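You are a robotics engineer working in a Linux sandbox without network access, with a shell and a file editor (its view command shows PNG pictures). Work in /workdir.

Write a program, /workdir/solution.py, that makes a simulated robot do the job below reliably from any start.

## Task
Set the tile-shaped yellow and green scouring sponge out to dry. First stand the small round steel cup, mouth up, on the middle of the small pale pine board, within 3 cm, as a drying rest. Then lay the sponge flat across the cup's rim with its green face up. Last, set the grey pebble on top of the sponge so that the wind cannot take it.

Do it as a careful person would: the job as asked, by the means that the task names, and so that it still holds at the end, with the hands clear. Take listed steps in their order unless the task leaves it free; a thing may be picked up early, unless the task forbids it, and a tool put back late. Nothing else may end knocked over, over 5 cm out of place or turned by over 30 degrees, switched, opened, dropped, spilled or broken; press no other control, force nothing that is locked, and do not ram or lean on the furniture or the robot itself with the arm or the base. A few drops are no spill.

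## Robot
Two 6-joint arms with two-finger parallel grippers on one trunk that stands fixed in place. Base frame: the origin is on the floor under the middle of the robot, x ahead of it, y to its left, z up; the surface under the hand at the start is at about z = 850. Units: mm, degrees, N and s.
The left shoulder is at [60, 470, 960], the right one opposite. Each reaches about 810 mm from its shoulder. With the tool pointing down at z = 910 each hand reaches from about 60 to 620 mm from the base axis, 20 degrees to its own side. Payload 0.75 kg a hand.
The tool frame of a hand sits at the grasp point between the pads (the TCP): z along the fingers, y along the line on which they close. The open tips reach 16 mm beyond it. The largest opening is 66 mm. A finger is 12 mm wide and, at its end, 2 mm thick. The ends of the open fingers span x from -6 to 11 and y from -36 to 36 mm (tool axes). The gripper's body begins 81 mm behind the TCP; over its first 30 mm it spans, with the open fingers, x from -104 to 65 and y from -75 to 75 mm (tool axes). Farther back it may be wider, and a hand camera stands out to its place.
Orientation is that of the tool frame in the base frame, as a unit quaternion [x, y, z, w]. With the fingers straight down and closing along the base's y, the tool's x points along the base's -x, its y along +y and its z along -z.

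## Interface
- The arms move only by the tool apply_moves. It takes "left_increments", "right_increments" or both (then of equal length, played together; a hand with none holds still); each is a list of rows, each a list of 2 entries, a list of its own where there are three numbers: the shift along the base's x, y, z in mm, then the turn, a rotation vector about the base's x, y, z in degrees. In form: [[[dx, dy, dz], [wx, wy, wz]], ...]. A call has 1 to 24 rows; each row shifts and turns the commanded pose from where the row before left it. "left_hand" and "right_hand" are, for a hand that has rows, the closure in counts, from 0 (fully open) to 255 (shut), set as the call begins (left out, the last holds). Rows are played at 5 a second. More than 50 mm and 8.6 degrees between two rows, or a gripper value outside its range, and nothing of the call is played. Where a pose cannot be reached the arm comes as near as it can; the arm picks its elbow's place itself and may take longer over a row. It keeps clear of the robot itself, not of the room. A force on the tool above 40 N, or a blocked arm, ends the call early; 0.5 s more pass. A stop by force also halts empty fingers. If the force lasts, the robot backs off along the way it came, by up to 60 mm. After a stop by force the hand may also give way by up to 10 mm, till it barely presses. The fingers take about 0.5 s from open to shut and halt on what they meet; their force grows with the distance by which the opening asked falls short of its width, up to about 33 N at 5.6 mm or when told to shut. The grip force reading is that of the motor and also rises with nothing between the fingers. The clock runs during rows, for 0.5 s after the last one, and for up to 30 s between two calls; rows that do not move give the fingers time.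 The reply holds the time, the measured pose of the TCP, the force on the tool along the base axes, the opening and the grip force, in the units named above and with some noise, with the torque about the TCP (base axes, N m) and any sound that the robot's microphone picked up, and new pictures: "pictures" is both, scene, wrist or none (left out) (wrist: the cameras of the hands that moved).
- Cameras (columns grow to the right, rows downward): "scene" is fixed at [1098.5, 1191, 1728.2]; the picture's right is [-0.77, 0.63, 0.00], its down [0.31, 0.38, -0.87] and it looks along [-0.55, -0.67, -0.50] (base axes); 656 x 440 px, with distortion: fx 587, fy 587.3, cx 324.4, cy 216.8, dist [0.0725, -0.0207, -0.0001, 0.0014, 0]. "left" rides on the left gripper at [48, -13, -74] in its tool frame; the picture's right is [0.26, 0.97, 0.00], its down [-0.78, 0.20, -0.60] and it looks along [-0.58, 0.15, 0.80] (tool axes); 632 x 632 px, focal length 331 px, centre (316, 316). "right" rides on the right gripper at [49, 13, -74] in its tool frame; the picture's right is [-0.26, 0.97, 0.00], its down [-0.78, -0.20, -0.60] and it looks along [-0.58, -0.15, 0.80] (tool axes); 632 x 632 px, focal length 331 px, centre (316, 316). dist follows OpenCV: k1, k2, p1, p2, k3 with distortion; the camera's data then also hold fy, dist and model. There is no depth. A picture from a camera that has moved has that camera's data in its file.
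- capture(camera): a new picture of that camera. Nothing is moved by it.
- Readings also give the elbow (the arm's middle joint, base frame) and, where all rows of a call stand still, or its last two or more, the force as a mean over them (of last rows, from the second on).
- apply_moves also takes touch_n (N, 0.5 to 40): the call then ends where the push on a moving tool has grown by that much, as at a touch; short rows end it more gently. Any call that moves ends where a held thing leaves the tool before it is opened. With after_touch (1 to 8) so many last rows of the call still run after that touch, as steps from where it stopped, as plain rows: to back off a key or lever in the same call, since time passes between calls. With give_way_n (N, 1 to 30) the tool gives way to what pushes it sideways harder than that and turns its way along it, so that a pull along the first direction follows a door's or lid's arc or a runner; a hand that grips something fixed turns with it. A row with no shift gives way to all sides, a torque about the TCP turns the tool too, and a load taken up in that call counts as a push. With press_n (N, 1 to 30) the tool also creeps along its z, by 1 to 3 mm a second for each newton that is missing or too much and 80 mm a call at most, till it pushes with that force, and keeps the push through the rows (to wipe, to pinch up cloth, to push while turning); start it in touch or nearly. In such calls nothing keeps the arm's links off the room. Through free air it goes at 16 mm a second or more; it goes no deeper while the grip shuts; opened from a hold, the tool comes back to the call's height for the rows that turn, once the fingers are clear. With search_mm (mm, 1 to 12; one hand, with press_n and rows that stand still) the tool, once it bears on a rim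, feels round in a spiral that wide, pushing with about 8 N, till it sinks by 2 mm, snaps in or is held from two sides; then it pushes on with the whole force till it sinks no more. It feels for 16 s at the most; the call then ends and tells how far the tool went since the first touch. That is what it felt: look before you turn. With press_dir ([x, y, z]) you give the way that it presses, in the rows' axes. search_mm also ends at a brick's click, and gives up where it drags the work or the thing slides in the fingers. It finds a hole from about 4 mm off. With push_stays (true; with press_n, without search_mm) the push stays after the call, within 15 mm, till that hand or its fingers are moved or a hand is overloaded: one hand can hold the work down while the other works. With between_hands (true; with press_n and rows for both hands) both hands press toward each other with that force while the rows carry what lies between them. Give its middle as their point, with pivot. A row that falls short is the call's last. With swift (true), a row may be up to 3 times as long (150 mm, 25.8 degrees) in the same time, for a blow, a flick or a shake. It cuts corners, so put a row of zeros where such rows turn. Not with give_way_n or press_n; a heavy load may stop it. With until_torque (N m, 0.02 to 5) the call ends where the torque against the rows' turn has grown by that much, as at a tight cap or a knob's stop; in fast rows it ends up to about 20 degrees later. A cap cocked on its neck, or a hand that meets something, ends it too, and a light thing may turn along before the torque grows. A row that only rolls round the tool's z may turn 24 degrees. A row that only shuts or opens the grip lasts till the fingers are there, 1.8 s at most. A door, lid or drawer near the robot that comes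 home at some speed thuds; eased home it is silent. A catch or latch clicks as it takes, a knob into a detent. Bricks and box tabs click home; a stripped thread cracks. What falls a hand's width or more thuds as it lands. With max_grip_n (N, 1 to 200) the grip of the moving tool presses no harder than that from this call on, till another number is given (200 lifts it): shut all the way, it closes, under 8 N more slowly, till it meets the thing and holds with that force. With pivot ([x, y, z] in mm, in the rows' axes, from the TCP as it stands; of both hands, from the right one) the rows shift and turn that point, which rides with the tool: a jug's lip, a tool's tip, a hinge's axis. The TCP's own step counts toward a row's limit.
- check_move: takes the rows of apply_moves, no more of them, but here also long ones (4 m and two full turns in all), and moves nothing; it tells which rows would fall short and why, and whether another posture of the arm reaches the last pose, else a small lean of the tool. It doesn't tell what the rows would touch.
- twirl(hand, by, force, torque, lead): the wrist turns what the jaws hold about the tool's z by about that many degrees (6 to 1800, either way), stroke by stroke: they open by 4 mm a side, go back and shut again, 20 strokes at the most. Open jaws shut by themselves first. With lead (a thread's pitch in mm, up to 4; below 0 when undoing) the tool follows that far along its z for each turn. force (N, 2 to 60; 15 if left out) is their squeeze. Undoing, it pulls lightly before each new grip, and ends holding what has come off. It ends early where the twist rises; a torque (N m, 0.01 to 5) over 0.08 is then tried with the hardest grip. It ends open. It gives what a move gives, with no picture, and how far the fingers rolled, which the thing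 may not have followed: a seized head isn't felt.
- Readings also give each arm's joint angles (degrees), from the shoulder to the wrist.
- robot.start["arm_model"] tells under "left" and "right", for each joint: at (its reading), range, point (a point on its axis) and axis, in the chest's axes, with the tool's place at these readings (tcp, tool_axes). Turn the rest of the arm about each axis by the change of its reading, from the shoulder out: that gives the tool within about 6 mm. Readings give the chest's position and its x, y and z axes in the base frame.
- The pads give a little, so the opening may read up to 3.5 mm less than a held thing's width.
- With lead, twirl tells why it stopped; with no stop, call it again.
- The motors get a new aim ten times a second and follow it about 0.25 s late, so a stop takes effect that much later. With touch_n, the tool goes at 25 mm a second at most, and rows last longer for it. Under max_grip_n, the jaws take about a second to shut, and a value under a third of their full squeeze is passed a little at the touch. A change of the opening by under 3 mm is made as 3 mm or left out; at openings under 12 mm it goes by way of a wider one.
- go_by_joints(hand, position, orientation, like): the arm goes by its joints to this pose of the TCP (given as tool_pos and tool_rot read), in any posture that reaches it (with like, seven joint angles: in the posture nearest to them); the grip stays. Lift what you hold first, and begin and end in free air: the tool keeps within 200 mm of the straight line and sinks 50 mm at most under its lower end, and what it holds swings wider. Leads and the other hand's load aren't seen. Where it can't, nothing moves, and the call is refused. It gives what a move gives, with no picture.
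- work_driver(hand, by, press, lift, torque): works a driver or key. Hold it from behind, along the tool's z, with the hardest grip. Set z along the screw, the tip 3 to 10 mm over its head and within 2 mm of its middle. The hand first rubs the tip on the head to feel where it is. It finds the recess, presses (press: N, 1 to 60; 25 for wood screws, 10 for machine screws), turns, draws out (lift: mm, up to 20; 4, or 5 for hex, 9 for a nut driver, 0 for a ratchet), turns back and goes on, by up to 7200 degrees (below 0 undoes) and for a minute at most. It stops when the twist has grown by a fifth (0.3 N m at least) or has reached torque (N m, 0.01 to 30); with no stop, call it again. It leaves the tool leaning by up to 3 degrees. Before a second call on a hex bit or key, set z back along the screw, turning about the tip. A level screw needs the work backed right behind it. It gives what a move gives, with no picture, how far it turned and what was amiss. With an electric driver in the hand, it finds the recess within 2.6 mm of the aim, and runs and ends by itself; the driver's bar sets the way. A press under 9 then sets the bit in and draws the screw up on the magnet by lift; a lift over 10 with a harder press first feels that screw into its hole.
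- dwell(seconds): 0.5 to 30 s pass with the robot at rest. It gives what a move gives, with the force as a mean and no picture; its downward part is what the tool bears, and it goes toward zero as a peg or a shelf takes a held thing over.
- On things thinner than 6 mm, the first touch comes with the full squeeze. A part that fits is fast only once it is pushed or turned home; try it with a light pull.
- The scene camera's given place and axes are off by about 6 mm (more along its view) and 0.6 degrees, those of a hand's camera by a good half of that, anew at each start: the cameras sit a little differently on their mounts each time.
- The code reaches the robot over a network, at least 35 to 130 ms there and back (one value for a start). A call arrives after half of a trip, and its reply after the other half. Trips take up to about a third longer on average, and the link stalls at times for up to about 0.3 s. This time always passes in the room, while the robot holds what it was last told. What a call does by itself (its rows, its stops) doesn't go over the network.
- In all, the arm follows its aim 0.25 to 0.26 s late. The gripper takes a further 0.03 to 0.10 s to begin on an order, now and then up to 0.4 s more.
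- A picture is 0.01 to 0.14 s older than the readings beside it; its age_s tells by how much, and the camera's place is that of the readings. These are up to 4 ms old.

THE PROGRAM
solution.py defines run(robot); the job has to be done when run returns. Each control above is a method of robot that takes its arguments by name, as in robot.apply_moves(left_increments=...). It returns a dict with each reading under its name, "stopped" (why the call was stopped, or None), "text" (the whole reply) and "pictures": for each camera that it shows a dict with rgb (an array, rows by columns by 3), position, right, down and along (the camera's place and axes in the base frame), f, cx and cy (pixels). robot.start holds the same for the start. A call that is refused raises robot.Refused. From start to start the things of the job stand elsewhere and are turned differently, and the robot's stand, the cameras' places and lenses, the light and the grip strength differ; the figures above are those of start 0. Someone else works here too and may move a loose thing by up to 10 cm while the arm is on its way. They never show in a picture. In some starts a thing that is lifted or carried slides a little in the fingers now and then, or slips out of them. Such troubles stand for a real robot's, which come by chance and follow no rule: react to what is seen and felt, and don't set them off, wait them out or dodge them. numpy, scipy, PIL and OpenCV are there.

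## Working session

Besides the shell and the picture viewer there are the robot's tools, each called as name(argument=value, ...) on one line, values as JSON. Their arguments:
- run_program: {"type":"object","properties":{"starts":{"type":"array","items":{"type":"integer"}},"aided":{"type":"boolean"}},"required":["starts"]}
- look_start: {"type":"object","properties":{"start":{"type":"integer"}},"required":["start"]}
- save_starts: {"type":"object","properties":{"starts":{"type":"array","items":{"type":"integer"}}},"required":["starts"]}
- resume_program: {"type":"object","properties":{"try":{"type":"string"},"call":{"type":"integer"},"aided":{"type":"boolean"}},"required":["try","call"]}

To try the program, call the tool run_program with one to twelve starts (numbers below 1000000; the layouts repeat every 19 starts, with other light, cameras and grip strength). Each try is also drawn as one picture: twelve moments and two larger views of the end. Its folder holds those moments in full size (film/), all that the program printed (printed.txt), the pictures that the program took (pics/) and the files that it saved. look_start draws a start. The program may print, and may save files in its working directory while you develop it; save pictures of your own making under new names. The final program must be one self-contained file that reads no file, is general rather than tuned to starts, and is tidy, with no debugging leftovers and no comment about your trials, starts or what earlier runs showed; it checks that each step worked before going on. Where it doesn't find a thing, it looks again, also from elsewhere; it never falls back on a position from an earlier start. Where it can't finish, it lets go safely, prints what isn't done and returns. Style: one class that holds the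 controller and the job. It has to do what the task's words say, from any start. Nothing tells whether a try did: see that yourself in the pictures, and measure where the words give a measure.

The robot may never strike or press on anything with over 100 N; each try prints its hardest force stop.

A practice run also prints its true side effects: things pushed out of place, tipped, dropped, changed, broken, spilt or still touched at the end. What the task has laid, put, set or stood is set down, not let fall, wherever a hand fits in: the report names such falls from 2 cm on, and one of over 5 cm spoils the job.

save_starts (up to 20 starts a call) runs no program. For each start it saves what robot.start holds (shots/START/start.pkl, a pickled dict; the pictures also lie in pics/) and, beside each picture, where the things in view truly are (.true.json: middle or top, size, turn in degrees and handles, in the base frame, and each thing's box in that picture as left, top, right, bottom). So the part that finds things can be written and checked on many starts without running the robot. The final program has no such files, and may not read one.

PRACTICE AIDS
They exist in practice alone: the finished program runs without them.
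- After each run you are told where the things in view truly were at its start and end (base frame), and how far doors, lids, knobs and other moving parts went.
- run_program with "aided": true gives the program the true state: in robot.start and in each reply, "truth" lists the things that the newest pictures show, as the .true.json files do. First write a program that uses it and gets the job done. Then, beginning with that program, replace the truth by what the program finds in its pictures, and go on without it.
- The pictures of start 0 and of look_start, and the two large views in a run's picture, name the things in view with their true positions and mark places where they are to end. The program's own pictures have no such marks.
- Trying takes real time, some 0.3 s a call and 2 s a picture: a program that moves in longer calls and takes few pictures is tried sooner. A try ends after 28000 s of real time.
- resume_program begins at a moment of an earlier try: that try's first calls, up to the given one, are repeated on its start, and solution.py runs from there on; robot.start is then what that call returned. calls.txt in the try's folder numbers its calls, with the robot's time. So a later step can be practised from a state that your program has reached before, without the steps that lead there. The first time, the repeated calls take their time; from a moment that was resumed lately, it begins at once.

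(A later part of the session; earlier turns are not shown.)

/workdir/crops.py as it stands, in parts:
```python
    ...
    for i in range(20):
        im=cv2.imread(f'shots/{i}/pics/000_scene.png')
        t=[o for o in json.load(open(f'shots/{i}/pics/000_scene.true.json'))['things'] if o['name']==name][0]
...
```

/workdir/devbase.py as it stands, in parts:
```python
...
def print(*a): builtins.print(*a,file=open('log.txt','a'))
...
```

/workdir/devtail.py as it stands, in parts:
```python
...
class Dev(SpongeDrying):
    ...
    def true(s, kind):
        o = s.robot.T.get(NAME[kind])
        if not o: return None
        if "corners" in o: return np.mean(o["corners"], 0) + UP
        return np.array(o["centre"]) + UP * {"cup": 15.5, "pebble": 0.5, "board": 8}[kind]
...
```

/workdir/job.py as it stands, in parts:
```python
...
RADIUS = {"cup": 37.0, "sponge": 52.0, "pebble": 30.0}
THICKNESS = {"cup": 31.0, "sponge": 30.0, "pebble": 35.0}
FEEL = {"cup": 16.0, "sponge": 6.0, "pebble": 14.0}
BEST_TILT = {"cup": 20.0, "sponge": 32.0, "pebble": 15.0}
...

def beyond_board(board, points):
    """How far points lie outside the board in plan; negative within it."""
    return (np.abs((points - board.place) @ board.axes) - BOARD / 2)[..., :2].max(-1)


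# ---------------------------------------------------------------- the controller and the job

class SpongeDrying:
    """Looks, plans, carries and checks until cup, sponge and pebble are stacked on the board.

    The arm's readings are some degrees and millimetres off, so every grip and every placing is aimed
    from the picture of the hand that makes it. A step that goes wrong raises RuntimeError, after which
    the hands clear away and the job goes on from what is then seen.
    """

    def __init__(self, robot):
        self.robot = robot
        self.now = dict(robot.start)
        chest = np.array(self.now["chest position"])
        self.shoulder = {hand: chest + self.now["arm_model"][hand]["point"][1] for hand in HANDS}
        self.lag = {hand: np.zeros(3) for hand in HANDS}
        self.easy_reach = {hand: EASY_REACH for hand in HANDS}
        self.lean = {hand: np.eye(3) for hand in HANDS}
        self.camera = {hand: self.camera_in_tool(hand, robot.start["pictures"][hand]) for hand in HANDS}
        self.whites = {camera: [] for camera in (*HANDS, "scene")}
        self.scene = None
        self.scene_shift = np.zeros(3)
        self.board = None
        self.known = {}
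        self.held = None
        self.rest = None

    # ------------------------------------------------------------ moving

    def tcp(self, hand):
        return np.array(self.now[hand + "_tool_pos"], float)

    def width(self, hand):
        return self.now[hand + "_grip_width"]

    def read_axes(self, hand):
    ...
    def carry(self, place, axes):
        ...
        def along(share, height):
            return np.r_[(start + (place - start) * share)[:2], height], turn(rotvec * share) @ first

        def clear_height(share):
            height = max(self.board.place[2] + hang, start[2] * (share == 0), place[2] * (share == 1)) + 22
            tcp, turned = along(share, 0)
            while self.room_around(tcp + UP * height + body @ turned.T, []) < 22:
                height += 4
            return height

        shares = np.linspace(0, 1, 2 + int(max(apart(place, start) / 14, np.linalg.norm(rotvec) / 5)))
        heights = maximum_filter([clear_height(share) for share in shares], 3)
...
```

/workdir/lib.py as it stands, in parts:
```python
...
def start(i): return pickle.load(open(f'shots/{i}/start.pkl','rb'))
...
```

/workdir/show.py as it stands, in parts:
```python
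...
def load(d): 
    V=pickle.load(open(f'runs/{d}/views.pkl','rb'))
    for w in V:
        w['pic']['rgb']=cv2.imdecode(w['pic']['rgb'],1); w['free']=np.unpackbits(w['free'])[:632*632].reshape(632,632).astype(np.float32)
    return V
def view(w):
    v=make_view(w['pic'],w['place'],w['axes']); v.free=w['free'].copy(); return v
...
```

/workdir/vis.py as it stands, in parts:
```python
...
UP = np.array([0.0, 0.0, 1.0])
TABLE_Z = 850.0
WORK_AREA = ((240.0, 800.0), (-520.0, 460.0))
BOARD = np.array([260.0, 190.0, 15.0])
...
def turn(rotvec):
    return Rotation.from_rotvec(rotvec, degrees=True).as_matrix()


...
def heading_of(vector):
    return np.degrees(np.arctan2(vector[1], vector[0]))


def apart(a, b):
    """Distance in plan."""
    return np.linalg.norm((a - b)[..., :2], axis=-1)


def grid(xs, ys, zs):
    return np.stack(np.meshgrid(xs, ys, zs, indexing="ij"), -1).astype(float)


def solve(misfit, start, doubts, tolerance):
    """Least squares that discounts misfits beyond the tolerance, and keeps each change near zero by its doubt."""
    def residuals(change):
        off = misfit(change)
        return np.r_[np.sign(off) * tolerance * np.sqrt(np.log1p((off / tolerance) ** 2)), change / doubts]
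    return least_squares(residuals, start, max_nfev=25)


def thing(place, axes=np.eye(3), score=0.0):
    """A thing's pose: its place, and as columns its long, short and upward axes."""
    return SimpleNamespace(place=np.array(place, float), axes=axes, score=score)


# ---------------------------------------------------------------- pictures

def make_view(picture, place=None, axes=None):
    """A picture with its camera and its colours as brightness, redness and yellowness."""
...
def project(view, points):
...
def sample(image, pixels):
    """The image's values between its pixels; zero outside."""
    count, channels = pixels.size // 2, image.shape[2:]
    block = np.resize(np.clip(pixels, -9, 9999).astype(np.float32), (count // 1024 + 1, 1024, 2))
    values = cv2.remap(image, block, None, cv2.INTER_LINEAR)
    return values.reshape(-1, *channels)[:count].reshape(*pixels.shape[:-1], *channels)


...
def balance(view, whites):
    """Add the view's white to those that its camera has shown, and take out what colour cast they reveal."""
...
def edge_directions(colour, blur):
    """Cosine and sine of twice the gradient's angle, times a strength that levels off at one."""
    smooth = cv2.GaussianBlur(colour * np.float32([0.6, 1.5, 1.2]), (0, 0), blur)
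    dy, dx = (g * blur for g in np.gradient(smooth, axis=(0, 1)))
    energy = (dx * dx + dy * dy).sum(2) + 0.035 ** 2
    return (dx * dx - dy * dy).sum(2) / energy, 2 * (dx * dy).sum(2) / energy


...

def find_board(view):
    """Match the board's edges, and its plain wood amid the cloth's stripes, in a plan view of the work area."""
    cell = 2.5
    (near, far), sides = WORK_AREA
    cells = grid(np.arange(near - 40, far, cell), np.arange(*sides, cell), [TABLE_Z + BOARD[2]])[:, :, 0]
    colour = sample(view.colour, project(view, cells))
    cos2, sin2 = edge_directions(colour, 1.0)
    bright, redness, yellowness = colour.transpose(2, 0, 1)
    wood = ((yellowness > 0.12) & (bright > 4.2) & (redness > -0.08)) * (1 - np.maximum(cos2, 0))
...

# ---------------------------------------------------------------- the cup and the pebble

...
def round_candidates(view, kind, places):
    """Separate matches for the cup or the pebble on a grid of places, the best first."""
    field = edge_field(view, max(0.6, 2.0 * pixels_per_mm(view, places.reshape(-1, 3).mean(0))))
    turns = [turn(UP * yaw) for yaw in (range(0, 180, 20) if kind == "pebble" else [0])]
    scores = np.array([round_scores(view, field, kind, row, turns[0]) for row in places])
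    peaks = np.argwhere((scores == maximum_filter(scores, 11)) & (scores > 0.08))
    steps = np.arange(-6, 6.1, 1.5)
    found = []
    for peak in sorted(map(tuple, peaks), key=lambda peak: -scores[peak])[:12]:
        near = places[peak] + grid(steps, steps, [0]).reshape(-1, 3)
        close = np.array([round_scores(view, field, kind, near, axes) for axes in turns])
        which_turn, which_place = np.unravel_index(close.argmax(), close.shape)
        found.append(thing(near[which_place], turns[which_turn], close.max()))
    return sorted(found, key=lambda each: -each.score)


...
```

View /workdir/pics/a.png

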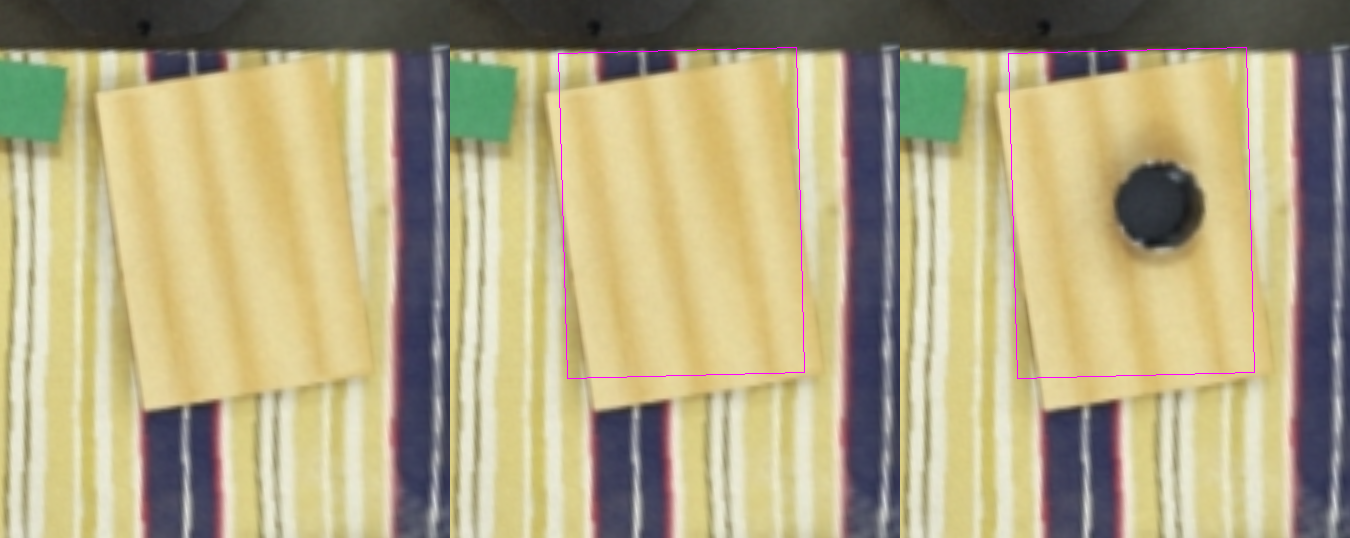

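```bash
cd /workdir && cp vis.py vis_old.py && grep -n -A12 "def box_err" b2.py; python - <<'EOF'
s=open('vis.py').read()
a=s.index("def find_board(view):"); b=s.index("# ---------------------------------------------------------------- the cup and the pebble")
new='''def beyond_board(board, points):
    """How far points lie outside the board in plan; negative within it."""
    return (np.abs((points - board.place) @ board.axes) - BOARD / 2)[..., :2].max(-1)


def hue_odds(colour, own, other):
    """For each cell, how much more its hue belongs to the cells of one mask than to those of the other: 0 to 1."""
    bins = np.moveaxis(np.clip((colour[..., 1:] + 0.2) / [0.008, 0.016], 0, 79).astype(int), -1, 0)

    def frequency(mask):
        counts = np.histogram2d(*bins[:, mask], bins=np.arange(81))[0] / max(mask.sum(), 1)
        return cv2.GaussianBlur(counts, (0, 0), 1.2)[tuple(bins)]

    return frequency(own) / (frequency(own) + frequency(other) + 1e-4)


def find_board(view):
    """Match the board in a plan view of the work area: by its edges and plain wood, then closely by its own hues."""
    cell = 2.5
    (near, far), sides = WORK_AREA
    cells = grid(np.arange(near - 40, far, cell), np.arange(*sides, cell), [TABLE_Z + BOARD[2]])[:, :, 0]
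    colour = sample(view.colour, project(view, cells))
    cos2, sin2 = edge_directions(colour, 1.0)
    to_eye = view.place - cells.mean((0, 1))
    foot_shift = to_eye * BOARD[2] / to_eye[2]
    span = np.arange(-76, 77) * cell
    offsets = grid(span, span, [0])[:, :, 0]

    def match(image, kernel):
        kernel = kernel / np.abs(kernel).sum()
        return cv2.filter2D(image.astype(np.float32), -1, kernel.astype(np.float32), borderType=cv2.BORDER_CONSTANT)

    def border(points):
        """Distance outside the outline, and the outline itself: positive at the ends, negative along the sides."""
        beyond = (np.abs(points) - BOARD / 2)[..., :2]
        return beyond.max(-1), np.exp(-0.5 * (beyond.max(-1) / 3) ** 2) * np.sign(beyond[..., 0] - beyond[..., 1])

    def best_at(yaw, wood, band, weights):
        axes = turn(UP * yaw)
        (off_top, top), (off_foot, foot) = border(offsets @ axes), border((offsets - foot_shift) @ axes)
        off = np.minimum(off_top, off_foot)
        across_ends = sin2 * np.sin(np.radians(2 * yaw)) - cos2 * np.cos(np.radians(2 * yaw))
        scores = (match(across_ends, top + 0.6 * foot * (off_top > 2))
                  + weights[0] * match(wood, (-band < off) & (off < 0)) - weights[1] * match(wood, (0 < off) & (off < band)))
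        return thing(cells[np.unravel_index(scores.argmax(), scores.shape)], axes, scores.max())

    bright, redness, yellowness = colour.transpose(2, 0, 1)
    warm = (yellowness > 0.12) & (bright > 4.2) & (redness > -0.08)
    plain = warm * (1 - np.maximum(cos2, 0))
    rough = max((best_at(yaw, plain, 40, (0.5, 0.25)) for yaw in np.arange(0, 180, 2.0)), key=lambda each: each.score)
    off = beyond_board(rough, cells)
    wood = hue_odds(colour, warm & (off < -12), (12 < off) & (off < 70))
    yaws = heading_of(rough.axes[:, 0]) + np.arange(-14, 15)
    board = max((best_at(yaw, wood, 14, (1.5, 1.5)) for yaw in yaws), key=lambda each: each.score)
    return board if board.score > 0.0 else None


'''
open('vis.py','w').write(s[:a]+new+s[b:])
s=open('job.py').read()
a=s.index("def beyond_board(board, points):"); b=s.index("# ---------------------------------------------------------------- the controller and the job")
open('job.py','w').write(s[:a]+s[b:])
EOF
cat > b5.py <<'EOF'
import glob,json,os,pickle,numpy as np,cv2,vis,vis_old,time
from vis import *
from multiprocessing import Pool
cv2.setNumThreads(1)
def err(v,b,o):
    if not b: return 999
    C=b.place+grid([-.5,.5],[-.5,.5],[0,-1]).reshape(-1,3)*BOARD@b.axes.T; p=project(v,C); box=np.array(o['box'],float)
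    if box[0]<2 or box[1]<2 or box[2]>653 or box[3]>437: return np.nan
    d=np.r_[p.min(0),p.max(0)]-box; c=project(v,b.place); J=np.array([project(v,b.place+e)-c for e in np.eye(3)[:2]]).T
    return np.linalg.norm(np.linalg.solve(J,(d[:2]+d[2:])/2+.5))
def one(f):
    c=json.load(open(f[:-4]+'.json')); c['rgb']=cv2.imread(f)[...,::-1].copy(); v=make_view(c); balance(v,[])
    o=[o for o in json.load(open(f[:-4]+'.true.json'))['things'] if o['name']=='pine board'][0] if os.path.exists(f[:-4]+'.true.json') else None
    a=vis_old.find_board(v); t=time.time(); b=vis.find_board(v); t=time.time()-t
    return f,(err(v,a,o) if o else np.nan,err(v,b,o) if o else np.nan,apart(a.place,b.place),a.score,b.score,t,(heading_of(b.axes[:,0])-o['yaw'])%180-90 if o else np.nan,*b.place[:2])
if __name__=='__main__':
    F=sorted(glob.glob('shots/*/pics/000_scene.png'))+[f for d in sorted(glob.glob('runs/02[39]*')) for f in [sorted(glob.glob(d+'/pics/*scene.png'))[i] for i in (1,2,-1)]]
    pickle.dump(Pool(2).map(one,F),open('b5.pkl','wb'))
EOF
cat > b6.py <<'EOF'
import pickle,numpy as np
np.set_printoptions(suppress=True,precision=2,linewidth=200)
R=pickle.load(open('b5.pkl','rb')); a=np.array([x[1] for x in R])
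for i,n in enumerate(['old err','new err','diff','old sc','new sc','time','yaw err']): print(n,np.nanpercentile(a[:,i],[0,2,10,50,90,98,100]))
for f,x in R:
    if x[1]>6 or x[2]>7 or x[4]<np.percentile(a[:,4],2): print(f,np.array(x))
EOF
time python b5.py; python b6.py
```

```text
43:def box_err(v,b,o):
44-    c=project(v,b.place+np.array(list(product([-.5,.5],[-.5,.5],[0,-1])))*BOARD@b.axes.T)
45-    mine=np.r_[c.min(0),c.max(0)]; box=np.array(o['box'],float)
46-    box-=0.5
47-    if box[0]<2 or box[1]<2 or box[2]>653 or box[3]>437: return np.array([np.nan]*2)
48-    return (on_plane(v,(mine[:2]+mine[2:])/2,858)-on_plane(v,(box[:2]+box[2:])/2,858))[:2]
49-def one(i):
50-    s=start(i); T=truth(i); v=make_view(s['pictures']['scene']); t=time.time()
51-    b=find_board2(v,*ARG); t=time.time()-t
52-    return i,box_err(v,b,T['pine board']),(heading_of(b.axes[:,0])-T['pine board']['yaw'])%180-90,b.score,t,(b.place-T['pine board']['centre'])[:2]
53-if __name__=='__main__':
54-    ARG=[float(a) for a in sys.argv[1:]]
55-    R=Pool(2).map(one,range(100))
old err [  0.14   0.39   0.72   1.96   3.66   6.04 328.8 ]
new err [ 0.28  0.43  0.95  2.47  6.21  8.86 11.45]
diff [  0.     0.     0.     2.5    5.    12.75 287.89]
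old sc [0.62 0.7  0.81 0.92 1.02 1.06 1.1 ]
new sc [0.91 1.05 1.18 1.42 1.62 1.72 1.79]
time [1.99 2.05 2.11 2.27 2.46 2.54 2.69]
yaw err [-2. -1. -1.  0.  1.  2.  2.]
shots/0/pics/000_scene.png [  1.67  11.45  12.75   0.89   1.12   2.42   1.   552.5   35.  ]
shots/10/pics/000_scene.png [  3.55   6.21   3.54   0.91   1.2    2.32   0.   527.5  -37.5 ]
shots/12/pics/000_scene.png [  2.63   9.52   7.5    0.72   1.01   2.45  -2.   617.5  -87.5 ]
shots/13/pics/000_scene.png [  1.7    7.54   5.59   0.89   1.29   2.49  -1.   527.5  -37.5 ]
shots/19/pics/000_scene.png [  4.4    6.77   2.5    0.96   1.44   2.21   0.   537.5   25.  ]
shots/202/pics/000_scene.png [  0.96   9.9   10.     0.74   1.2    2.33   0.   605.   -77.5 ]
shots/230/pics/000_scene.png [ 328.8     0.4   287.89    0.62    0.91    2.15    0.    437.5  -112.5 ]
shots/233/pics/000_scene.png [  3.16   6.61   7.91   0.92   1.17   2.29   2.   407.5  -35.  ]
shots/243/pics/000_scene.png [  2.62   6.04   7.91   0.76   1.1    2.34   1.   437.5  -80.  ]
shots/245/pics/000_scene.png [  2.57   5.15   2.5    0.95   1.02   2.11   1.   582.5  -52.5 ]
shots/248/pics/000_scene.png [  2.63   6.08   3.54   0.98   1.66   2.16   0.   560.   -25.  ]
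shots/251/pics/000_scene.png [  0.25   8.87   9.01   0.84   1.11   2.15  -1.   477.5   -7.5 ]
shots/252/pics/000_scene.png [  2.64   7.18   5.     0.82   1.17   2.24   1.   382.5  -65.  ]
shots/26/pics/000_scene.png [   5.63    7.66    2.5     0.89    1.26    2.12   -1.    425.   -107.5 ]
shots/28/pics/000_scene.png [  1.86   6.37   5.     0.89   1.34   2.16   1.   380.    27.5 ]
shots/31/pics/000_scene.png [   6.13    7.7     3.54    0.87    1.27    2.23    0.    602.5  -125.  ]
shots/33/pics/000_scene.png [   1.25    6.24    5.      0.76    1.18    2.54    1.    462.5  -140.  ]
shots/5/pics/000_scene.png [  7.13   8.78   5.     0.89   1.18   2.25   0.   405.   -45.  ]
shots/67/pics/000_scene.png [  3.95   7.96   3.54   0.92   1.35   2.33   0.   535.   -35.  ]
shots/72/pics/000_scene.png [   2.9     7.58   10.31    0.93    1.37    2.26   -1.    442.5  -115.  ]
shots/83/pics/000_scene.png [   6.98    6.81    0.      0.98    1.27    2.28   -2.    442.5  -110.  ]
runs/023_start1009/pics/005_scene.png [    nan     nan   12.75    0.82    1.18    2.22     nan  430.   -150.  ]
runs/023_start1011/pics/005_scene.png [   nan    nan   3.54   0.8    0.96   2.1     nan 452.5  -10.  ]
runs/029_start230/pics/005_scene.png [    nan     nan   18.2     0.7     1.48    2.26     nan  437.5  -110.  ]
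runs/029_start230/pics/020_scene.png [    nan     nan   17.68    0.7     1.44    1.99     nan  437.5  -112.5 ]
runs/029_start230/pics/197_scene.png [    nan     nan   17.68    0.68    1.42    2.36     nan  437.5  -112.5 ]
runs/029_start233/pics/005_scene.png [   nan    nan   7.91   0.96   1.07   2.13    nan 407.5  -35.  ]
runs/029_start244/pics/005_scene.png [   nan    nan   3.54   0.85   1.05   2.38    nan 547.5  -20.  ]
real	7m55.209s
user	15m33.384s
sys	0m1.329s
```

```bash
cd /workdir && cat > b7.py <<'EOF'
import re,pickle,json,numpy as np,cv2,types
from b5 import *
src=open('vis.py').read()
src=src.replace("match(wood, (-band < off) & (off < 0))","match(wood, (-band < (off_top if band<30 and NEUTRAL else off)) & ((off_top if band<30 and NEUTRAL else off) < 0))")
src=src.replace('''    board = max((best_at(yaw, wood, 14, (1.5, 1.5)) for yaw in yaws), key=lambda each: each.score)
    return board if board.score > 0.0 else None''','''    global NEUTRAL
    out=[]
    for NEUTRAL,band,w in VAR: out.append(max((best_at(yaw, wood, band, (w, w)) for yaw in yaws), key=lambda each: each.score))
    return out''')
M={'NEUTRAL':0,'VAR':[(0,14,1.5),(1,14,1.5),(1,14,.7),(0,14,.7),(1,25,1.),(1,14,.4)]}; exec(src,M)
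def two(f):
    c=json.load(open(f[:-4]+'.json')); c['rgb']=cv2.imread(f)[...,::-1].copy(); v=make_view(c); balance(v,[]); B=M['find_board'](v)
    if f.startswith('shots'):
        o=[o for o in json.load(open(f[:-4]+'.true.json'))['things'] if o['name']=='pine board'][0]
        return [err(v,b,o) for b in B]
    return np.array([b.place[:2] for b in B]).ravel()
if __name__=='__main__':
    np.set_printoptions(suppress=True,precision=1,linewidth=200)
    F=[f'shots/{i}/pics/000_scene.png' for i in (0,10,12,13,19,202,230,233,243,245,248,251,252,26,28,31,33,5,67,72,83)]+['runs/023_start1009/pics/005_scene.png','runs/029_start230/pics/005_scene.png']
    R=Pool(2).map(two,F)
    for f,r in zip(F,R): print(f[5:20],np.array(r))
    print(np.mean(R[:-2],0))
EOF
python b7.py; python - <<'EOF'
import json,cv2,numpy as np
from vis import *
import vis_old
ims=[]
for f in ('runs/023_start1009/pics/005_scene.png','shots/0/pics/000_scene.png','shots/202/pics/000_scene.png'):
    c=json.load(open(f[:-4]+'.json')); im=cv2.imread(f); c['rgb']=im[...,::-1].copy(); v=make_view(c); balance(v,[]); a=vis_old.find_board(v); b=find_board(v); o0=a.place[:2]-190
    o=sample(im,project(v,grid(np.arange(o0[0],o0[0]+380,.8),np.arange(o0[1],o0[1]+380,.8),[865])[:,:,0])).copy()
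    for x,col in ((a,(255,0,255)),(b,(255,120,0))):
        C=x.place+np.array([[1,1,0],[1,-1,0],[-1,-1,0],[-1,1,0]])*BOARD/2@x.axes.T
        cv2.polylines(o,[((C[:,:2]-o0)/.8)[:,::-1].round().astype(np.int32)],True,col,1)
    ims.append(o[:470,:470])
cv2.imwrite('pics/a.png',np.hstack(ims))
EOF
```

```text
/0/pics/000_sce [11.5  2.   2.   8.9  1.8  2. ]
/10/pics/000_sc [6.2 6.2 4.  4.  3.4 3.4]
/12/pics/000_sc [9.5 1.5 2.3 9.2 2.6 2.3]
/13/pics/000_sc [7.5 4.1 4.1 5.4 4.1 4.1]
/19/pics/000_sc [6.8 4.4 4.4 6.8 4.4 4.4]
/202/pics/000_s [9.9 2.5 0.9 9.9 0.9 0.9]
/230/pics/000_s [  0.4   0.4   2.9   0.4   5.6 262.7]
/233/pics/000_s [6.6 5.5 5.  6.6 5.  5. ]
/243/pics/000_s [6.  1.3 1.5 3.6 2.2 1.5]
/245/pics/000_s [5.2 2.6 2.6 5.2 2.6 2.6]
/248/pics/000_s [6.1 3.9 3.9 6.1 2.8 2.8]
/251/pics/000_s [8.9 2.2 0.6 5.3 2.2 0.6]
/252/pics/000_s [7.2 2.7 2.7 4.8 2.7 2.7]
/26/pics/000_sc [7.7 7.8 7.7 7.7 5.8 7.7]
/28/pics/000_sc [6.4 1.9 1.9 1.9 2.3 2.3]
/31/pics/000_sc [7.7 5.7 5.7 5.1 5.7 5.7]
/33/pics/000_sc [6.2 3.7 3.7 6.2 3.7 3.7]
/5/pics/000_sce [8.8 9.9 9.9 7.5 9.9 9.9]
/67/pics/000_sc [8.  4.1 4.1 5.9 4.1 4.1]
/72/pics/000_sc [7.6 2.8 2.8 2.8 2.8 2.8]
/83/pics/000_sc [6.8 6.8 7.  7.  7.  7. ]
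023_start1009/p [ 430.  -150.   430.  -137.5  432.5 -137.5  427.5 -135.   432.5 -137.5  432.5 -137.5]
029_start230/pi [ 437.5 -110.   437.5 -112.5  437.5 -112.5  437.5 -112.5  437.5 -112.5  437.5 -112.5]
[ 7.2  3.9  3.8  5.7  3.9 16.1]
```

View /workdir/pics/a.png

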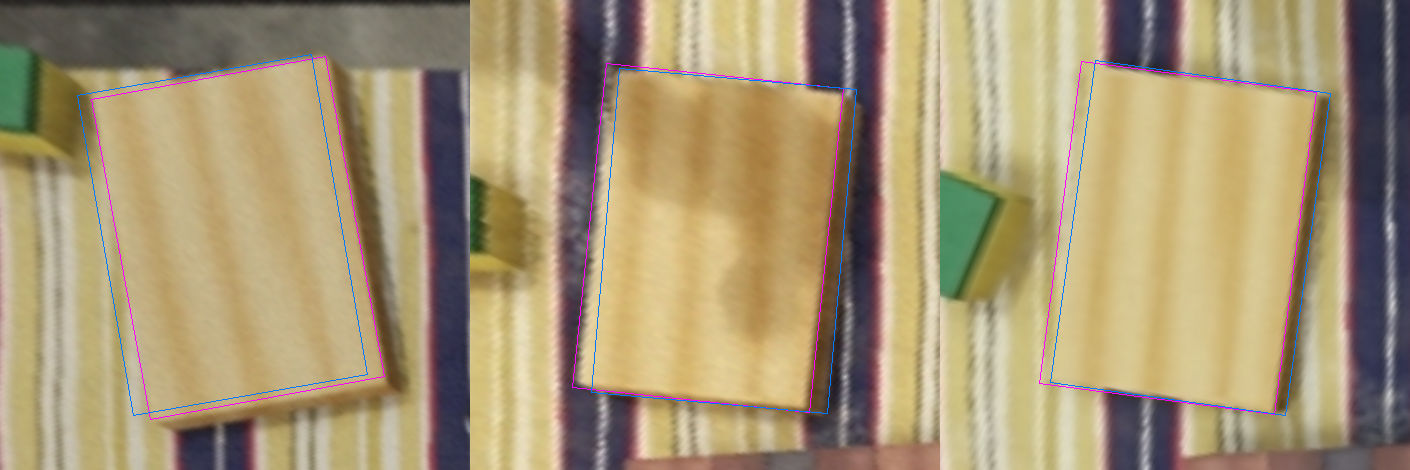

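```bash
cd /workdir && python - <<'EOF'
s=open('vis.py').read()
def rep(a,b):
    global s
    assert s.count(a)==1,a
    s=s.replace(a,b)
rep('''        off = np.minimum(off_top, off_foot)
        across_ends = sin2 * np.sin(np.radians(2 * yaw)) - cos2 * np.cos(np.radians(2 * yaw))
        scores = (match(across_ends, top + 0.6 * foot * (off_top > 2))
                  + weights[0] * match(wood, (-band < off) & (off < 0)) - weights[1] * match(wood, (0 < off) & (off < band)))
''','''        within, around = np.abs(off_top + band / 2) < band / 2, np.abs(np.minimum(off_top, off_foot) - band / 2) < band / 2
        across_ends = sin2 * np.sin(np.radians(2 * yaw)) - cos2 * np.cos(np.radians(2 * yaw))
        scores = (match(across_ends, top + 0.6 * foot * (off_top > 2))
                  + weights[0] * match(wood, within) - weights[1] * match(wood, around))
''')
rep("board.score > 0.0 else","board.score > 0.6 else")
open('vis.py','w').write(s)
s=open('job.py').read()
rep('''            height = max(self.board.place[2] + hang, start[2] * (share == 0), place[2] * (share == 1)) + 22
            tcp, turned = along(share, 0)
''','''            tcp, turned = along(share, 0)
            if apart(tcp, start) < 110 and beyond_board(self.board, tcp) > RADIUS[kind] + 25 and share < 1:
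                height = start[2] + FIRST_LIFT[kind]
            else:
                height = max(self.board.place[2] + hang, start[2] * (share == 0), place[2] * (share == 1)) + 22
''')
rep('''FEEL = {''','''FIRST_LIFT = {"cup": 22.0, "sponge": 25.0, "pebble": 12.0}
FEEL = {''')
open('job.py','w').write(s)
EOF
cat vis.py job.py devtail.py > solution.py && python -c "import solution"; (python b5.py; python b6.py) 2>&1 | cut -c1-130
```

```text
old err [  0.14   0.39   0.72   1.96   3.66   6.04 328.8 ]
new err [  0.3    0.46   1.05   2.47   4.41   6.72 332.35]
diff [ 0.    0.    0.    1.25  3.54  7.5  17.68]
old sc [0.62 0.7  0.81 0.92 1.02 1.06 1.1 ]
new sc [0.96 1.27 1.43 1.65 1.84 1.91 1.99]
time [2.03 2.12 2.21 2.37 2.58 2.77 2.9 ]
yaw err [-9. -1. -1.  0.  1.  1.  2.]
shots/10/pics/000_scene.png [  3.55   6.21   3.54   0.91   1.56   2.16   0.   527.5  -37.5 ]
shots/12/pics/000_scene.png [  2.63   1.54   2.5    0.72   1.15   2.4   -1.   620.   -95.  ]
shots/202/pics/000_scene.png [  0.96   2.48   2.5    0.74   1.2    2.39   0.   605.   -85.  ]
shots/227/pics/000_scene.png [  4.69   6.03   2.5    0.83   1.54   2.51   0.   467.5  -85.  ]
shots/230/pics/000_scene.png [328.8  332.35   3.54   0.62   0.96   2.32  -9.   420.   177.5 ]
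shots/233/pics/000_scene.png [  3.16   5.46   7.5    0.92   1.4    2.53   1.   405.   -35.  ]
shots/246/pics/000_scene.png [  5.22   6.32   2.5    0.84   1.64   2.43  -1.   485.   -70.  ]
shots/26/pics/000_scene.png [   5.63    7.84    2.5     0.89    1.57    2.16   -2.    425.   -107.5 ]
shots/5/pics/000_scene.png [  7.13   9.86   3.54   0.89   1.5    2.39   0.   402.5  -42.5 ]
shots/83/pics/000_scene.png [   6.98    6.81    0.      0.98    1.7     2.21   -2.    442.5  -110.  ]
runs/023_start1011/pics/005_scene.png [   nan    nan   2.5    0.8    1.21   2.44    nan 455.   -10.  ]
runs/023_start1011/pics/199_scene.png [   nan    nan   5.59   0.77   1.26   2.45    nan 452.5   -7.5 ]
runs/029_start230/pics/005_scene.png [    nan     nan   17.68    0.7     1.59    2.41     nan  437.5  -112.5 ]
runs/029_start230/pics/020_scene.png [    nan     nan   17.68    0.7     1.55    2.18     nan  437.5  -112.5 ]
runs/029_start230/pics/197_scene.png [    nan     nan   17.68    0.68    1.53    2.49     nan  437.5  -112.5 ]
runs/029_start233/pics/066_scene.png [   nan    nan   7.5    0.95   1.57   2.48    nan 405.   -35.  ]
runs/029_start233/pics/184_scene.png [   nan    nan   7.91   0.84   1.42   2.49    nan 405.   -35.  ]
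```

```bash
cd /workdir && python - <<'EOF'
s=open('vis.py').read()
a=s.index("    bright, redness, yellowness = colour.transpose(2, 0, 1)\n    warm"); b=s.index("# ---------------------------------------------------------------- the cup and the pebble")
new='''    def refined(rough):
        off = beyond_board(rough, cells)
        wood = hue_odds(colour, warm & (off < -12), (12 < off) & (off < 70))
        return [best_at(heading_of(rough.axes[:, 0]) + more, wood, 14, (1.5, 1.5)) for more in range(-14, 15)]

    bright, redness, yellowness = colour.transpose(2, 0, 1)
    warm = (yellowness > 0.12) & (bright > 4.2) & (redness > -0.08)
    plain = warm * (1 - np.maximum(cos2, 0))
    leads = best_first(best_at(yaw, plain, 40, (0.5, 0.25)) for yaw in range(0, 180, 2))
    rivals = [each for each in leads if apart(each.place, leads[0].place) > 60 and each.score > 0.7 * leads[0].score]
    board = best_first(each for rough in leads[:1] + rivals[:1] for each in refined(rough))[0]
    return board if board.score > 0.6 else None


'''
s=s[:a]+new+s[b:]
s=s.replace('''    return SimpleNamespace(place=np.array(place, float), axes=axes, score=score)
''','''    return SimpleNamespace(place=np.array(place, float), axes=axes, score=score)


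def best_first(things):
    return sorted(things, key=lambda each: -each.score)
''')
assert s.count("    return sorted(found, key=lambda each: -each.score)")==2
s=s.replace("    return sorted(found, key=lambda each: -each.score)","    return best_first(found)")
open('vis.py','w').write(s)
EOF
cat vis.py job.py devtail.py > solution.py && python - <<'EOF'
from b5 import *
np.set_printoptions(suppress=True,precision=2,linewidth=200)
for f in [f'shots/{i}/pics/000_scene.png' for i in (0,12,202,230,243,33)]+['runs/029_start230/pics/005_scene.png','runs/029_start230/pics/197_scene.png']: print(f,np.array(one(f)[1]))
EOF
```

```text
shots/0/pics/000_scene.png [  1.67   1.96   2.5    0.89   1.34   2.78  -1.   552.5   22.5 ]
shots/12/pics/000_scene.png [  2.63   1.54   2.5    0.72   1.15   3.08  -1.   620.   -95.  ]
shots/202/pics/000_scene.png [  0.96   2.48   2.5    0.74   1.2    3.02   0.   605.   -85.  ]
shots/230/pics/000_scene.png [ 328.8     0.4   287.89    0.62    1.05    2.78   -0.    437.5  -112.5 ]
shots/243/pics/000_scene.png [  2.62   1.31   3.54   0.76   1.32   2.99   0.   437.5  -85.  ]
shots/33/pics/000_scene.png [   1.25    3.69    2.5     0.76    1.35    3.38    1.    462.5  -142.5 ]
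runs/029_start230/pics/005_scene.png [    nan     nan   17.68    0.7     1.59    2.73     nan  437.5  -112.5 ]
runs/029_start230/pics/197_scene.png [    nan     nan   17.68    0.68    1.53    2.77     nan  437.5  -112.5 ]
```

run_program(starts=[246,230,151,170,168,187,160,141,140,146,145,153], aided=true)

```text
start 246: the program ran to its end; ended at 273 s after 187 calls; force stops 0; side effects: none; picture: runs/030_start246/film.png
truly, at the start (base frame, mm): pastry ring middle [655.0, 116.0, 865.0], turned 104.0 degrees; pine board middle [476.0, -87.0, 857.0], turned -67.0 degrees; scouring sponge middle [345.0, -328.0, 865.0]; cloth weight middle [327.0, 179.0, 867.0], turned 16.0 degrees
truly, at the end (base frame, mm): pastry ring middle [476.0, -79.0, 880.0], turned 85.0 degrees; pine board middle [476.0, -87.0, 857.0], turned -67.0 degrees; scouring sponge middle [474.0, -78.0, 911.0]; cloth weight middle [471.0, -79.0, 942.0], turned -49.0 degrees
Mishap: the pebble slipped out of the fingers
Done: the cup stands on the board, the sponge lies across it and the pebble on top.

start 230: the program ran to its end; ended at 572 s after 391 calls; force stops 0; side effects: none; picture: runs/030_start230/film.png
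truly, at the start (base frame, mm): pastry ring middle [597.0, 109.0, 865.0], turned -150.0 degrees; pine board middle [448.0, -117.0, 857.0], turned -81.0 degrees; scouring sponge middle [340.0, -303.0, 865.0]; cloth weight middle [415.0, 239.0, 867.0], turned 23.0 degrees
truly, at the end (base frame, mm): pastry ring middle [452.0, -104.0, 880.0], turned -155.0 degrees; pine board middle [448.0, -117.0, 857.0], turned -81.0 degrees; scouring sponge middle [453.0, -104.0, 911.0]; cloth weight middle [415.0, 239.0, 867.0], turned 23.0 degrees
Mishap: something is in the cup's way
While clearing up: something is in the cup's way
While clearing up: something is in the cup's way
Mishap: the fingers do not get round the pebble
Mishap: the fingers do not get round the pebble
Mishap: the fingers do not get round the pebble
Mishap: the fingers do not get round the pebble
Mishap: the fingers do not get round the pebble
Mishap: the fingers do not get round the pebble
Mishap: the fingers do not get round the pebble
Mishap: the fingers do not get round the pebble
Mishap: the fingers do not get round the pebble
Not done: the pebble does not lie on the sponge

start 151: the program ran to its end; ended at 210 s after 146 calls; force stops 0; side effects: none; picture: runs/030_start151/film.png
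truly, at the start (base frame, mm): pastry ring middle [655.0, 116.0, 865.0], turned 104.0 degrees; pine board middle [476.0, -87.0, 857.0], turned -67.0 degrees; scouring sponge middle [345.0, -328.0, 865.0]; cloth weight middle [327.0, 179.0, 867.0], turned 16.0 degrees
truly, at the end (base frame, mm): pastry ring middle [474.0, -93.0, 880.0], turned 69.0 degrees; pine board middle [476.0, -87.0, 857.0], turned -67.0 degrees; scouring sponge middle [476.0, -96.0, 911.0]; cloth weight middle [476.0, -98.0, 942.0], turned -52.0 degrees
Done: the cup stands on the board, the sponge lies across it and the pebble on top.

start 170: the program ran to its end; ended at 255 s after 166 calls; force stops 0; side effects: none; picture: runs/030_start170/film.png
truly, at the start (base frame, mm): pastry ring middle [655.0, 116.0, 865.0], turned 104.0 degrees; pine board middle [476.0, -87.0, 857.0], turned -67.0 degrees; scouring sponge middle [345.0, -328.0, 865.0]; cloth weight middle [327.0, 179.0, 867.0], turned 16.0 degrees
truly, at the end (base frame, mm): pastry ring middle [471.0, -87.0, 880.0], turned 74.0 degrees; pine board middle [476.0, -87.0, 857.0], turned -67.0 degrees; scouring sponge middle [474.0, -88.0, 911.0]; cloth weight middle [472.0, -91.0, 942.0], turned -52.0 degrees
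Mishap: the cup is no longer where it was
Done: the cup stands on the board, the sponge lies across it and the pebble on top.

start 168: the program ran to its end; ended at 339 s after 222 calls; force stops 0; side effects: none; picture: runs/030_start168/film.png
truly, at the start (base frame, mm): pastry ring middle [617.0, 218.0, 865.0], turned 111.0 degrees; pine board middle [531.0, -28.0, 857.0], turned 50.0 degrees; scouring sponge middle [491.0, -253.0, 865.0]; cloth weight middle [327.0, 194.0, 867.0], turned -127.0 degrees
truly, at the end (base frame, mm): pastry ring middle [522.0, -21.0, 880.0], turned 128.0 degrees; pine board middle [531.0, -28.0, 857.0], turned 50.0 degrees; scouring sponge middle [523.0, -18.0, 911.0]; cloth weight middle [522.0, -15.0, 942.0], turned -52.0 degrees
Mishap: the pebble slipped out of the fingers
Mishap: the pebble slipped out of the fingers
Done: the cup stands on the board, the sponge lies across it and the pebble on top.

start 187: the program ran to its end; ended at 258 s after 160 calls; force stops 0; side effects: none; picture: runs/030_start187/film.png
truly, at the start (base frame, mm): pastry ring middle [617.0, 218.0, 865.0], turned 111.0 degrees; pine board middle [531.0, -28.0, 857.0], turned 50.0 degrees; scouring sponge middle [491.0, -253.0, 865.0]; cloth weight middle [327.0, 194.0, 867.0], turned -127.0 degrees
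truly, at the end (base frame, mm): pastry ring middle [533.0, -17.0, 880.0], turned 90.0 degrees; pine board middle [531.0, -28.0, 857.0], turned 50.0 degrees; scouring sponge middle [534.0, -15.0, 911.0]; cloth weight middle [532.0, -13.0, 942.0], turned 146.0 degrees
Done: the cup stands on the board, the sponge lies across it and the pebble on top.

start 160: the program ran to its end; ended at 220 s after 150 calls; force stops 0; side effects: none; picture: runs/030_start160/film.png
truly, at the start (base frame, mm): pastry ring middle [495.0, 188.0, 865.0], turned -17.0 degrees; pine board middle [438.0, -95.0, 857.0], turned 110.0 degrees; scouring sponge middle [341.0, -327.0, 865.0]; cloth weight middle [340.0, 181.0, 867.0], turned -111.0 degrees
truly, at the end (base frame, mm): pastry ring middle [436.0, -101.0, 880.0], turned -24.0 degrees; pine board middle [438.0, -95.0, 857.0], turned 110.0 degrees; scouring sponge middle [433.0, -98.0, 911.0]; cloth weight middle [440.0, -100.0, 942.0], turned -63.0 degrees
Done: the cup stands on the board, the sponge lies across it and the pebble on top.

start 141: the program ran to its end; ended at 325 s after 227 calls; force stops 0; side effects: none; picture: runs/030_start141/film.png
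truly, at the start (base frame, mm): pastry ring middle [495.0, 188.0, 865.0], turned -17.0 degrees; pine board middle [438.0, -95.0, 857.0], turned 110.0 degrees; scouring sponge middle [341.0, -327.0, 865.0]; cloth weight middle [340.0, 181.0, 867.0], turned -111.0 degrees
truly, at the end (base frame, mm): pastry ring middle [436.0, -90.0, 880.0], turned 5.0 degrees; pine board middle [438.0, -95.0, 857.0], turned 110.0 degrees; scouring sponge middle [438.0, -92.0, 911.0]; cloth weight middle [440.0, -95.0, 942.0], turned -158.0 degrees
Mishap: the cup slipped out of the fingers
Mishap: the pebble slipped out of the fingers
Done: the cup stands on the board, the sponge lies across it and the pebble on top.

start 140: the program ran to its end; ended at 266 s after 189 calls; force stops 0; side effects: none; picture: runs/030_start140/film.png
truly, at the start (base frame, mm): pastry ring middle [541.0, 185.0, 865.0], turned -172.0 degrees; pine board middle [447.0, -107.0, 857.0], turned 79.0 degrees; scouring sponge middle [375.0, -289.0, 865.0]; cloth weight middle [351.0, 132.0, 867.0], turned 75.0 degrees
truly, at the end (base frame, mm): pastry ring middle [434.0, -99.0, 880.0], turned 131.0 degrees; pine board middle [447.0, -107.0, 857.0], turned 79.0 degrees; scouring sponge middle [433.0, -95.0, 911.0]; cloth weight middle [437.0, -91.0, 942.0], turned 47.0 degrees
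Mishap: the cup is no longer where it was
Mishap: the cup is no longer where it was
Done: the cup stands on the board, the sponge lies across it and the pebble on top.

start 146: the program ran to its end; ended at 226 s after 152 calls; force stops 0; side effects: none; picture: runs/030_start146/film.png
truly, at the start (base frame, mm): pastry ring middle [541.0, 199.0, 865.0], turned -27.0 degrees; pine board middle [512.0, -33.0, 857.0], turned 124.0 degrees; scouring sponge middle [566.0, -305.0, 865.0]; cloth weight middle [352.0, 175.0, 867.0], turned -39.0 degrees
truly, at the end (base frame, mm): pastry ring middle [514.0, -24.0, 880.0], turned -27.0 degrees; pine board middle [512.0, -33.0, 857.0], turned 124.0 degrees; scouring sponge middle [512.0, -23.0, 911.0]; cloth weight middle [513.0, -24.0, 942.0], turned -67.0 degrees
Done: the cup stands on the board, the sponge lies across it and the pebble on top.

start 145: the program ran to its end; ended at 337 s after 245 calls; force stops 0; side effects: none; picture: runs/030_start145/film.png
truly, at the start (base frame, mm): pastry ring middle [494.0, 161.0, 865.0], turned 138.0 degrees; pine board middle [598.0, -107.0, 857.0], turned -98.0 degrees; scouring sponge middle [595.0, -288.0, 865.0]; cloth weight middle [391.0, 250.0, 867.0], turned -156.0 degrees
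truly, at the end (base frame, mm): pastry ring middle [603.0, -118.0, 880.0], turned 98.0 degrees; pine board middle [598.0, -107.0, 857.0], turned -98.0 degrees; scouring sponge middle [603.0, -119.0, 911.0]; cloth weight middle [604.0, -116.0, 942.0], turned 32.0 degrees
Done: the cup stands on the board, the sponge lies across it and the pebble on top.

start 153: the program ran to its end; ended at 291 s after 194 calls; force stops 0; side effects: none; picture: runs/030_start153/film.png
truly, at the start (base frame, mm): pastry ring middle [677.0, 215.0, 865.0], turned -144.0 degrees; pine board middle [553.0, -38.0, 857.0], turned 96.0 degrees; scouring sponge middle [408.0, -333.0, 865.0]; cloth weight middle [490.0, 232.0, 867.0], turned -108.0 degrees
truly, at the end (base frame, mm): pastry ring middle [552.0, -25.0, 880.0], turned -176.0 degrees; pine board middle [553.0, -38.0, 857.0], turned 96.0 degrees; scouring sponge middle [554.0, -27.0, 911.0]; cloth weight middle [557.0, -22.0, 942.0], turned -49.0 degrees
Mishap: the pebble slipped out of the fingers
Done: the cup stands on the board, the sponge lies across it and the pebble on top.
```

```bash
cd /workdir; L=runs/030_start230/log.txt; f() { sed -e "s/array//g; s/'//g; s/TEXT.*stopped in/STOP/; s/(the readings.*//" | cut -c1-140; }; n=$(grep -n "TROUBLE" $L | head -1 | cut -d: -f1); sed -n "$((n-26)),$((n+3))p" $L | f; echo ...; n=$(grep -n "PLAN.*pebble" $L | head -1 | cut -d: -f1); tail -n +$n $L | f | head -34
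```

```text
      #20 l by [ -2.5   1.  -15.5] at [564.4  83.1 893.8] lag [ 0.8 -0.2 -0.2] w 45.9 reach 503 F 6
      #21 l by [-0.6  0.4 -8.8] at [564.   85.3 884.7] lag [ 0.6 -2.   0.1] w 45.9 reach 499 F 5
      #22 l by [-0.2 -1.8 -4.7] at [563.8  85.2 878.9] lag [ 0.5 -3.8  1.1] w 45.9 reach 499 F 11
      #23 l by [-0.  -1.7 -4. ] at [563.7  83.4 877.5] lag [ 0.6 -3.7 -1.5] w 45.9 reach 500 F 15
      #24 l by [ 0.1  0.1 -3.3] at [564.4  82.4 877.3] lag [-0.1 -2.6 -4.6] w 46.2 reach 500 F 16
      #25 l by [-0.6  1.1 -3.1] at [564.6  82.2 876.7] lag [-0.9 -1.4 -7.1] w 45.9 reach 501 F 16
      #26 l by [-0.8  1.3 -2.5] at [564.7  81.7 876.6] lag [-1.9  0.4 -9.6] w 45.9 reach 500 F 8
      #27 l by [-0.9  1.8 -2.4] at [564.4  81.9 876.3] lag [ -2.5   1.9 -11.7] w 45.9 reach 500 F 8
      #28 l by [-0.6  1.6 -2.1] at [563.7  84.1 875.3] lag [ -2.5   1.3 -12.8] w 46.2 reach 500 F 5
#28 lowered, over goal [-0.1  0.6  1.1]
#30 fingers left 11.2 F 23.7
#30 tie True [  7.2 -11.8   0. ]
      #31 l by [ 0.  0. 42.] at [558.5  89.9 879.6] lag [ 2.9 -2.7 22.2] w 9.0 reach 502 F 7
      #32 l by [ 5.4 -4.  15. ] at [563.6  86.  894.6] lag [ 3.2 -2.8 22.2] w 8.7 reach 511 F 8
      #33 l by [-15.7 -22.5   0. ] at [550.4  62.5 895.7] lag [ 0.7 -1.8 21.1] w 1.2 reach 506 F 20
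      #34 l by [ 0.   0.  13.7] at [548.2  62.9 902.5] lag [ 2.9 -2.2 28. ] w 1.2 reach 506 F 9
      #35 l by [ 2.2 -0.4  6.9] at [549.2  61.9 907.2] lag [ 4.1 -1.6 30.2] w 1.2 reach 509 F 9
      #36 l by [-73.4 -99.    2.2] at [479.6 -36.5 937.4] lag [ 0.4 -2.2  2.2] w 1.2 reach 527 F 21
      #37 l by [-67.8 -90.   -8. ] at [ 412.  -126.9  927. ] lag [ 0.1 -1.8  4.6] w 1.2 reach 565 F 25
      #38 l by [ -0.2   0.4 -17.8] at [ 412.1 -128.1  914.5] lag [-0.2 -0.2 -0.7] w 1.2 reach 564 F 5
      #39 l by [ -0.3   1.6 -12.2] at [ 412.2 -128.5  908.5] lag [-0.7  1.8 -6.9] w 1.2 reach 561 F 13
      #40 l by [-0.4  2.  -9.5] at [ 412.  -128.6  908.6] lag [ -0.9   3.9 -16.5] w 1.2 reach 560 F 16
      #41 l by [-0.2  2.1 -9.5] at [ 411.6 -127.9  908.6] lag [ -0.8   5.3 -26. ] w 1.2 reach 561 F 12
      #42 l by [ 0.2  1.4 -9.5] at [ 411.8 -128.   908.3] lag [ -0.8   6.8 -35.3] w 1.2 reach 562 F 19
      #43 l by [0. 0. 5.] at [ 411.8 -127.8  908.4] lag [ -0.8   6.6 -30.4] w 1.2 reach 562 F 18
#43 lowered, over goal [ 0.  -1.3 21. ]
#43 TROUBLE RuntimeError: something is in the cups way
      #44 l by [ 0.  0. 42.] at [ 408.8 -121.   911.9] lag [ 2.2 -0.2  8.1] w 1.2 reach 567 F 20
      #45 l by [ 3.  -6.8 22.4] at [ 413.5 -126.6  937.5] lag [ 0.5 -1.4  4.9] w 1.2 reach 579 F 29
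      #46 l by [69.7 99.6 -7.1] at [481.4 -30.7 911.7] lag [ 2.3  2.3 23.6] w 1.2 reach 530 F 23
...
#181 t=241.5 PLAN {cost: 21.8, kind: pebble, hand: left, tilt: 45, side: 0, take: 40.0, put: -56.5, spot: None}
      #182 l by [  60.4 -476.3  -62.8] at [ 377.2  248.8 1007.7] lag [  1.1  -0.1 -30.9] w 66.0 reach 463 F 16
      #183 l by [  2.7  -2.8 -15.2] at [381.4 243.6 992.5] lag [ -0.4   2.3 -30.9] w 66.0 reach 453 F 9
#184 search pebble [415.1 237.5 864.9] sc 0.96 slant 0.1 yaw 28 -true [ 0.1 -1.5 -2.6]
#184 t=249.4 PLAN {cost: 20.6, kind: pebble, hand: left, tilt: 45, side: 0, take: 27.7, put: -56.5, spot: None}
      #185 l by [  9.4 -18.9 -32.2] at [389.4 226.  959.7] lag [  1.    1.  -30.3] w 66.0 reach 408 F 13
#186 follow pebble [417.8 230.9 869.1] sc 0.75 slant 0.5 yaw 22 -true [ 2.8 -8.1  1.6]
      #187 l by [ 26.2   3.7 -27.1] at [416.3 225.8 935.1] lag [  0.2   4.9 -32.8] w 66.0 reach 396 F 7
#188 follow pebble [416.6 229.5 870.9] sc 0.68 slant 0.4 yaw 24 -true [ 1.6 -9.5  3.4]
      #189 l by [ -1.9   2.6 -10.2] at [414.5 229.2 925.1] lag [  0.1   4.1 -33. ] w 66.0 reach 393 F 5
      #190 l by [-0.1 -0.8 -5.7] at [415.  230.2 919.5] lag [ -0.5   2.3 -33.1] w 66.0 reach 391 F 7
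      #191 l by [-0.6 -1.8 -4. ] at [414.8 228.5 916.5] lag [ -0.9   2.1 -34.1] w 66.0 reach 391 F 5
      #192 l by [0. 0. 5.] at [413.7 228.8 915.9] lag [  0.2   1.8 -28.5] w 66.0 reach 391 F 4
#192 lowered, over goal [-0.7  0.4  3.5]
#193 follow pebble [415.  227.9 871.2] sc 0.90 slant 0.7 yaw 23 -true [  0.  -11.1   3.7]
      #194 l by [ -0.9  -2.  -17.6] at [414.4 225.9 903.8] lag [ -1.3   2.7 -34.1] w 66.0 reach 390 F 6
      #195 l by [0. 0. 5.] at [414.2 226.2 903.6] lag [ -1.1   2.4 -28.9] w 66.0 reach 390 F 3
#195 lowered, over goal [ 1.4 -0.6 26.9]
#195 TROUBLE RuntimeError: the fingers do not get round the pebble
#196 fingers left 66.0 F 0.1
      #197 l by [ 0.  0. 65.] at [412.9 228.4 956.4] lag [ -0.    0.3 -16.8] w 66.0 reach 405 F 9
      #198 l by [ 0.   0.  38.7] at [414.  226.5 994.1] lag [ -1.1   2.2 -15.8] w 66.0 reach 421 F 9
      #199 l by [-94.  493.5  90.9] at [ 319.4  717.1 1099.9] lag [ -0.5   5.1 -30.7] w 66.0 reach 492 F 16
      #200 l by [  0.6   2.9 -29.9] at [ 321.   722.2 1071.8] lag [ -1.5   2.9 -32.5] w 66.0 reach 476 F 8
      #201 r by [114.1 370.5 -32.1] at [ 413.4 -147.8 1048.3] lag [-3.2  1.1  0.5] w 65.7 reach 564 F 24
      #202 r by [  1.4   0.4 -13.3] at [ 414.6 -146.9 1039.1] lag [-3.   0.6 -3.6] w 65.7 reach 563 F 3
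#203 follow sponge [ 446.1 -113.9  920. ] sc 0.98 slant 5.7 yaw 45 -true [-6.4 -9.9 -6. ]
      #204 r by [-114.6 -373.1   45.9] at [ 303.7 -519.5 1083.4] lag [-6.7  0.1 -2. ] w 65.7 reach 417 F 13
      #205 r by [ -3.7  -0.5 -13.4] at [ 299.2 -520.5 1070. ] lag [-5.9  0.6 -2. ] w 65.7 reach 402 F 14
#206 STEPS 2 board [ 437.  -127.3  865. ] {pebble: ([404., 229., 868.]), cup: ([ 460., -117.,  884.]), sponge: ([ 446., -114.,  920.])} shif
   TRUE cup-board [ 4.  13.  30.5] sponge-cup [ 0.5  0.  30.5] pebble-sponge [-37.5 343.  -58.5]
#206 t=280.4 PLAN {cost: 21.7, kind: pebble, hand: left, tilt: 45, side: 0, take: 40.0, put: -56.5, spot: None}
      #207 l by [  59.4 -476.   -63.1] at [ 378.9  248.1 1007. ] lag [ -0.6   0.7 -32. ] w 66.0 reach 465 F 15
      #208 l by [  1.   -2.1 -14.5] at [382.4 244.3 991. ] lag [ -3.1   2.4 -30.5] w 66.0 reach 454 F 10
```

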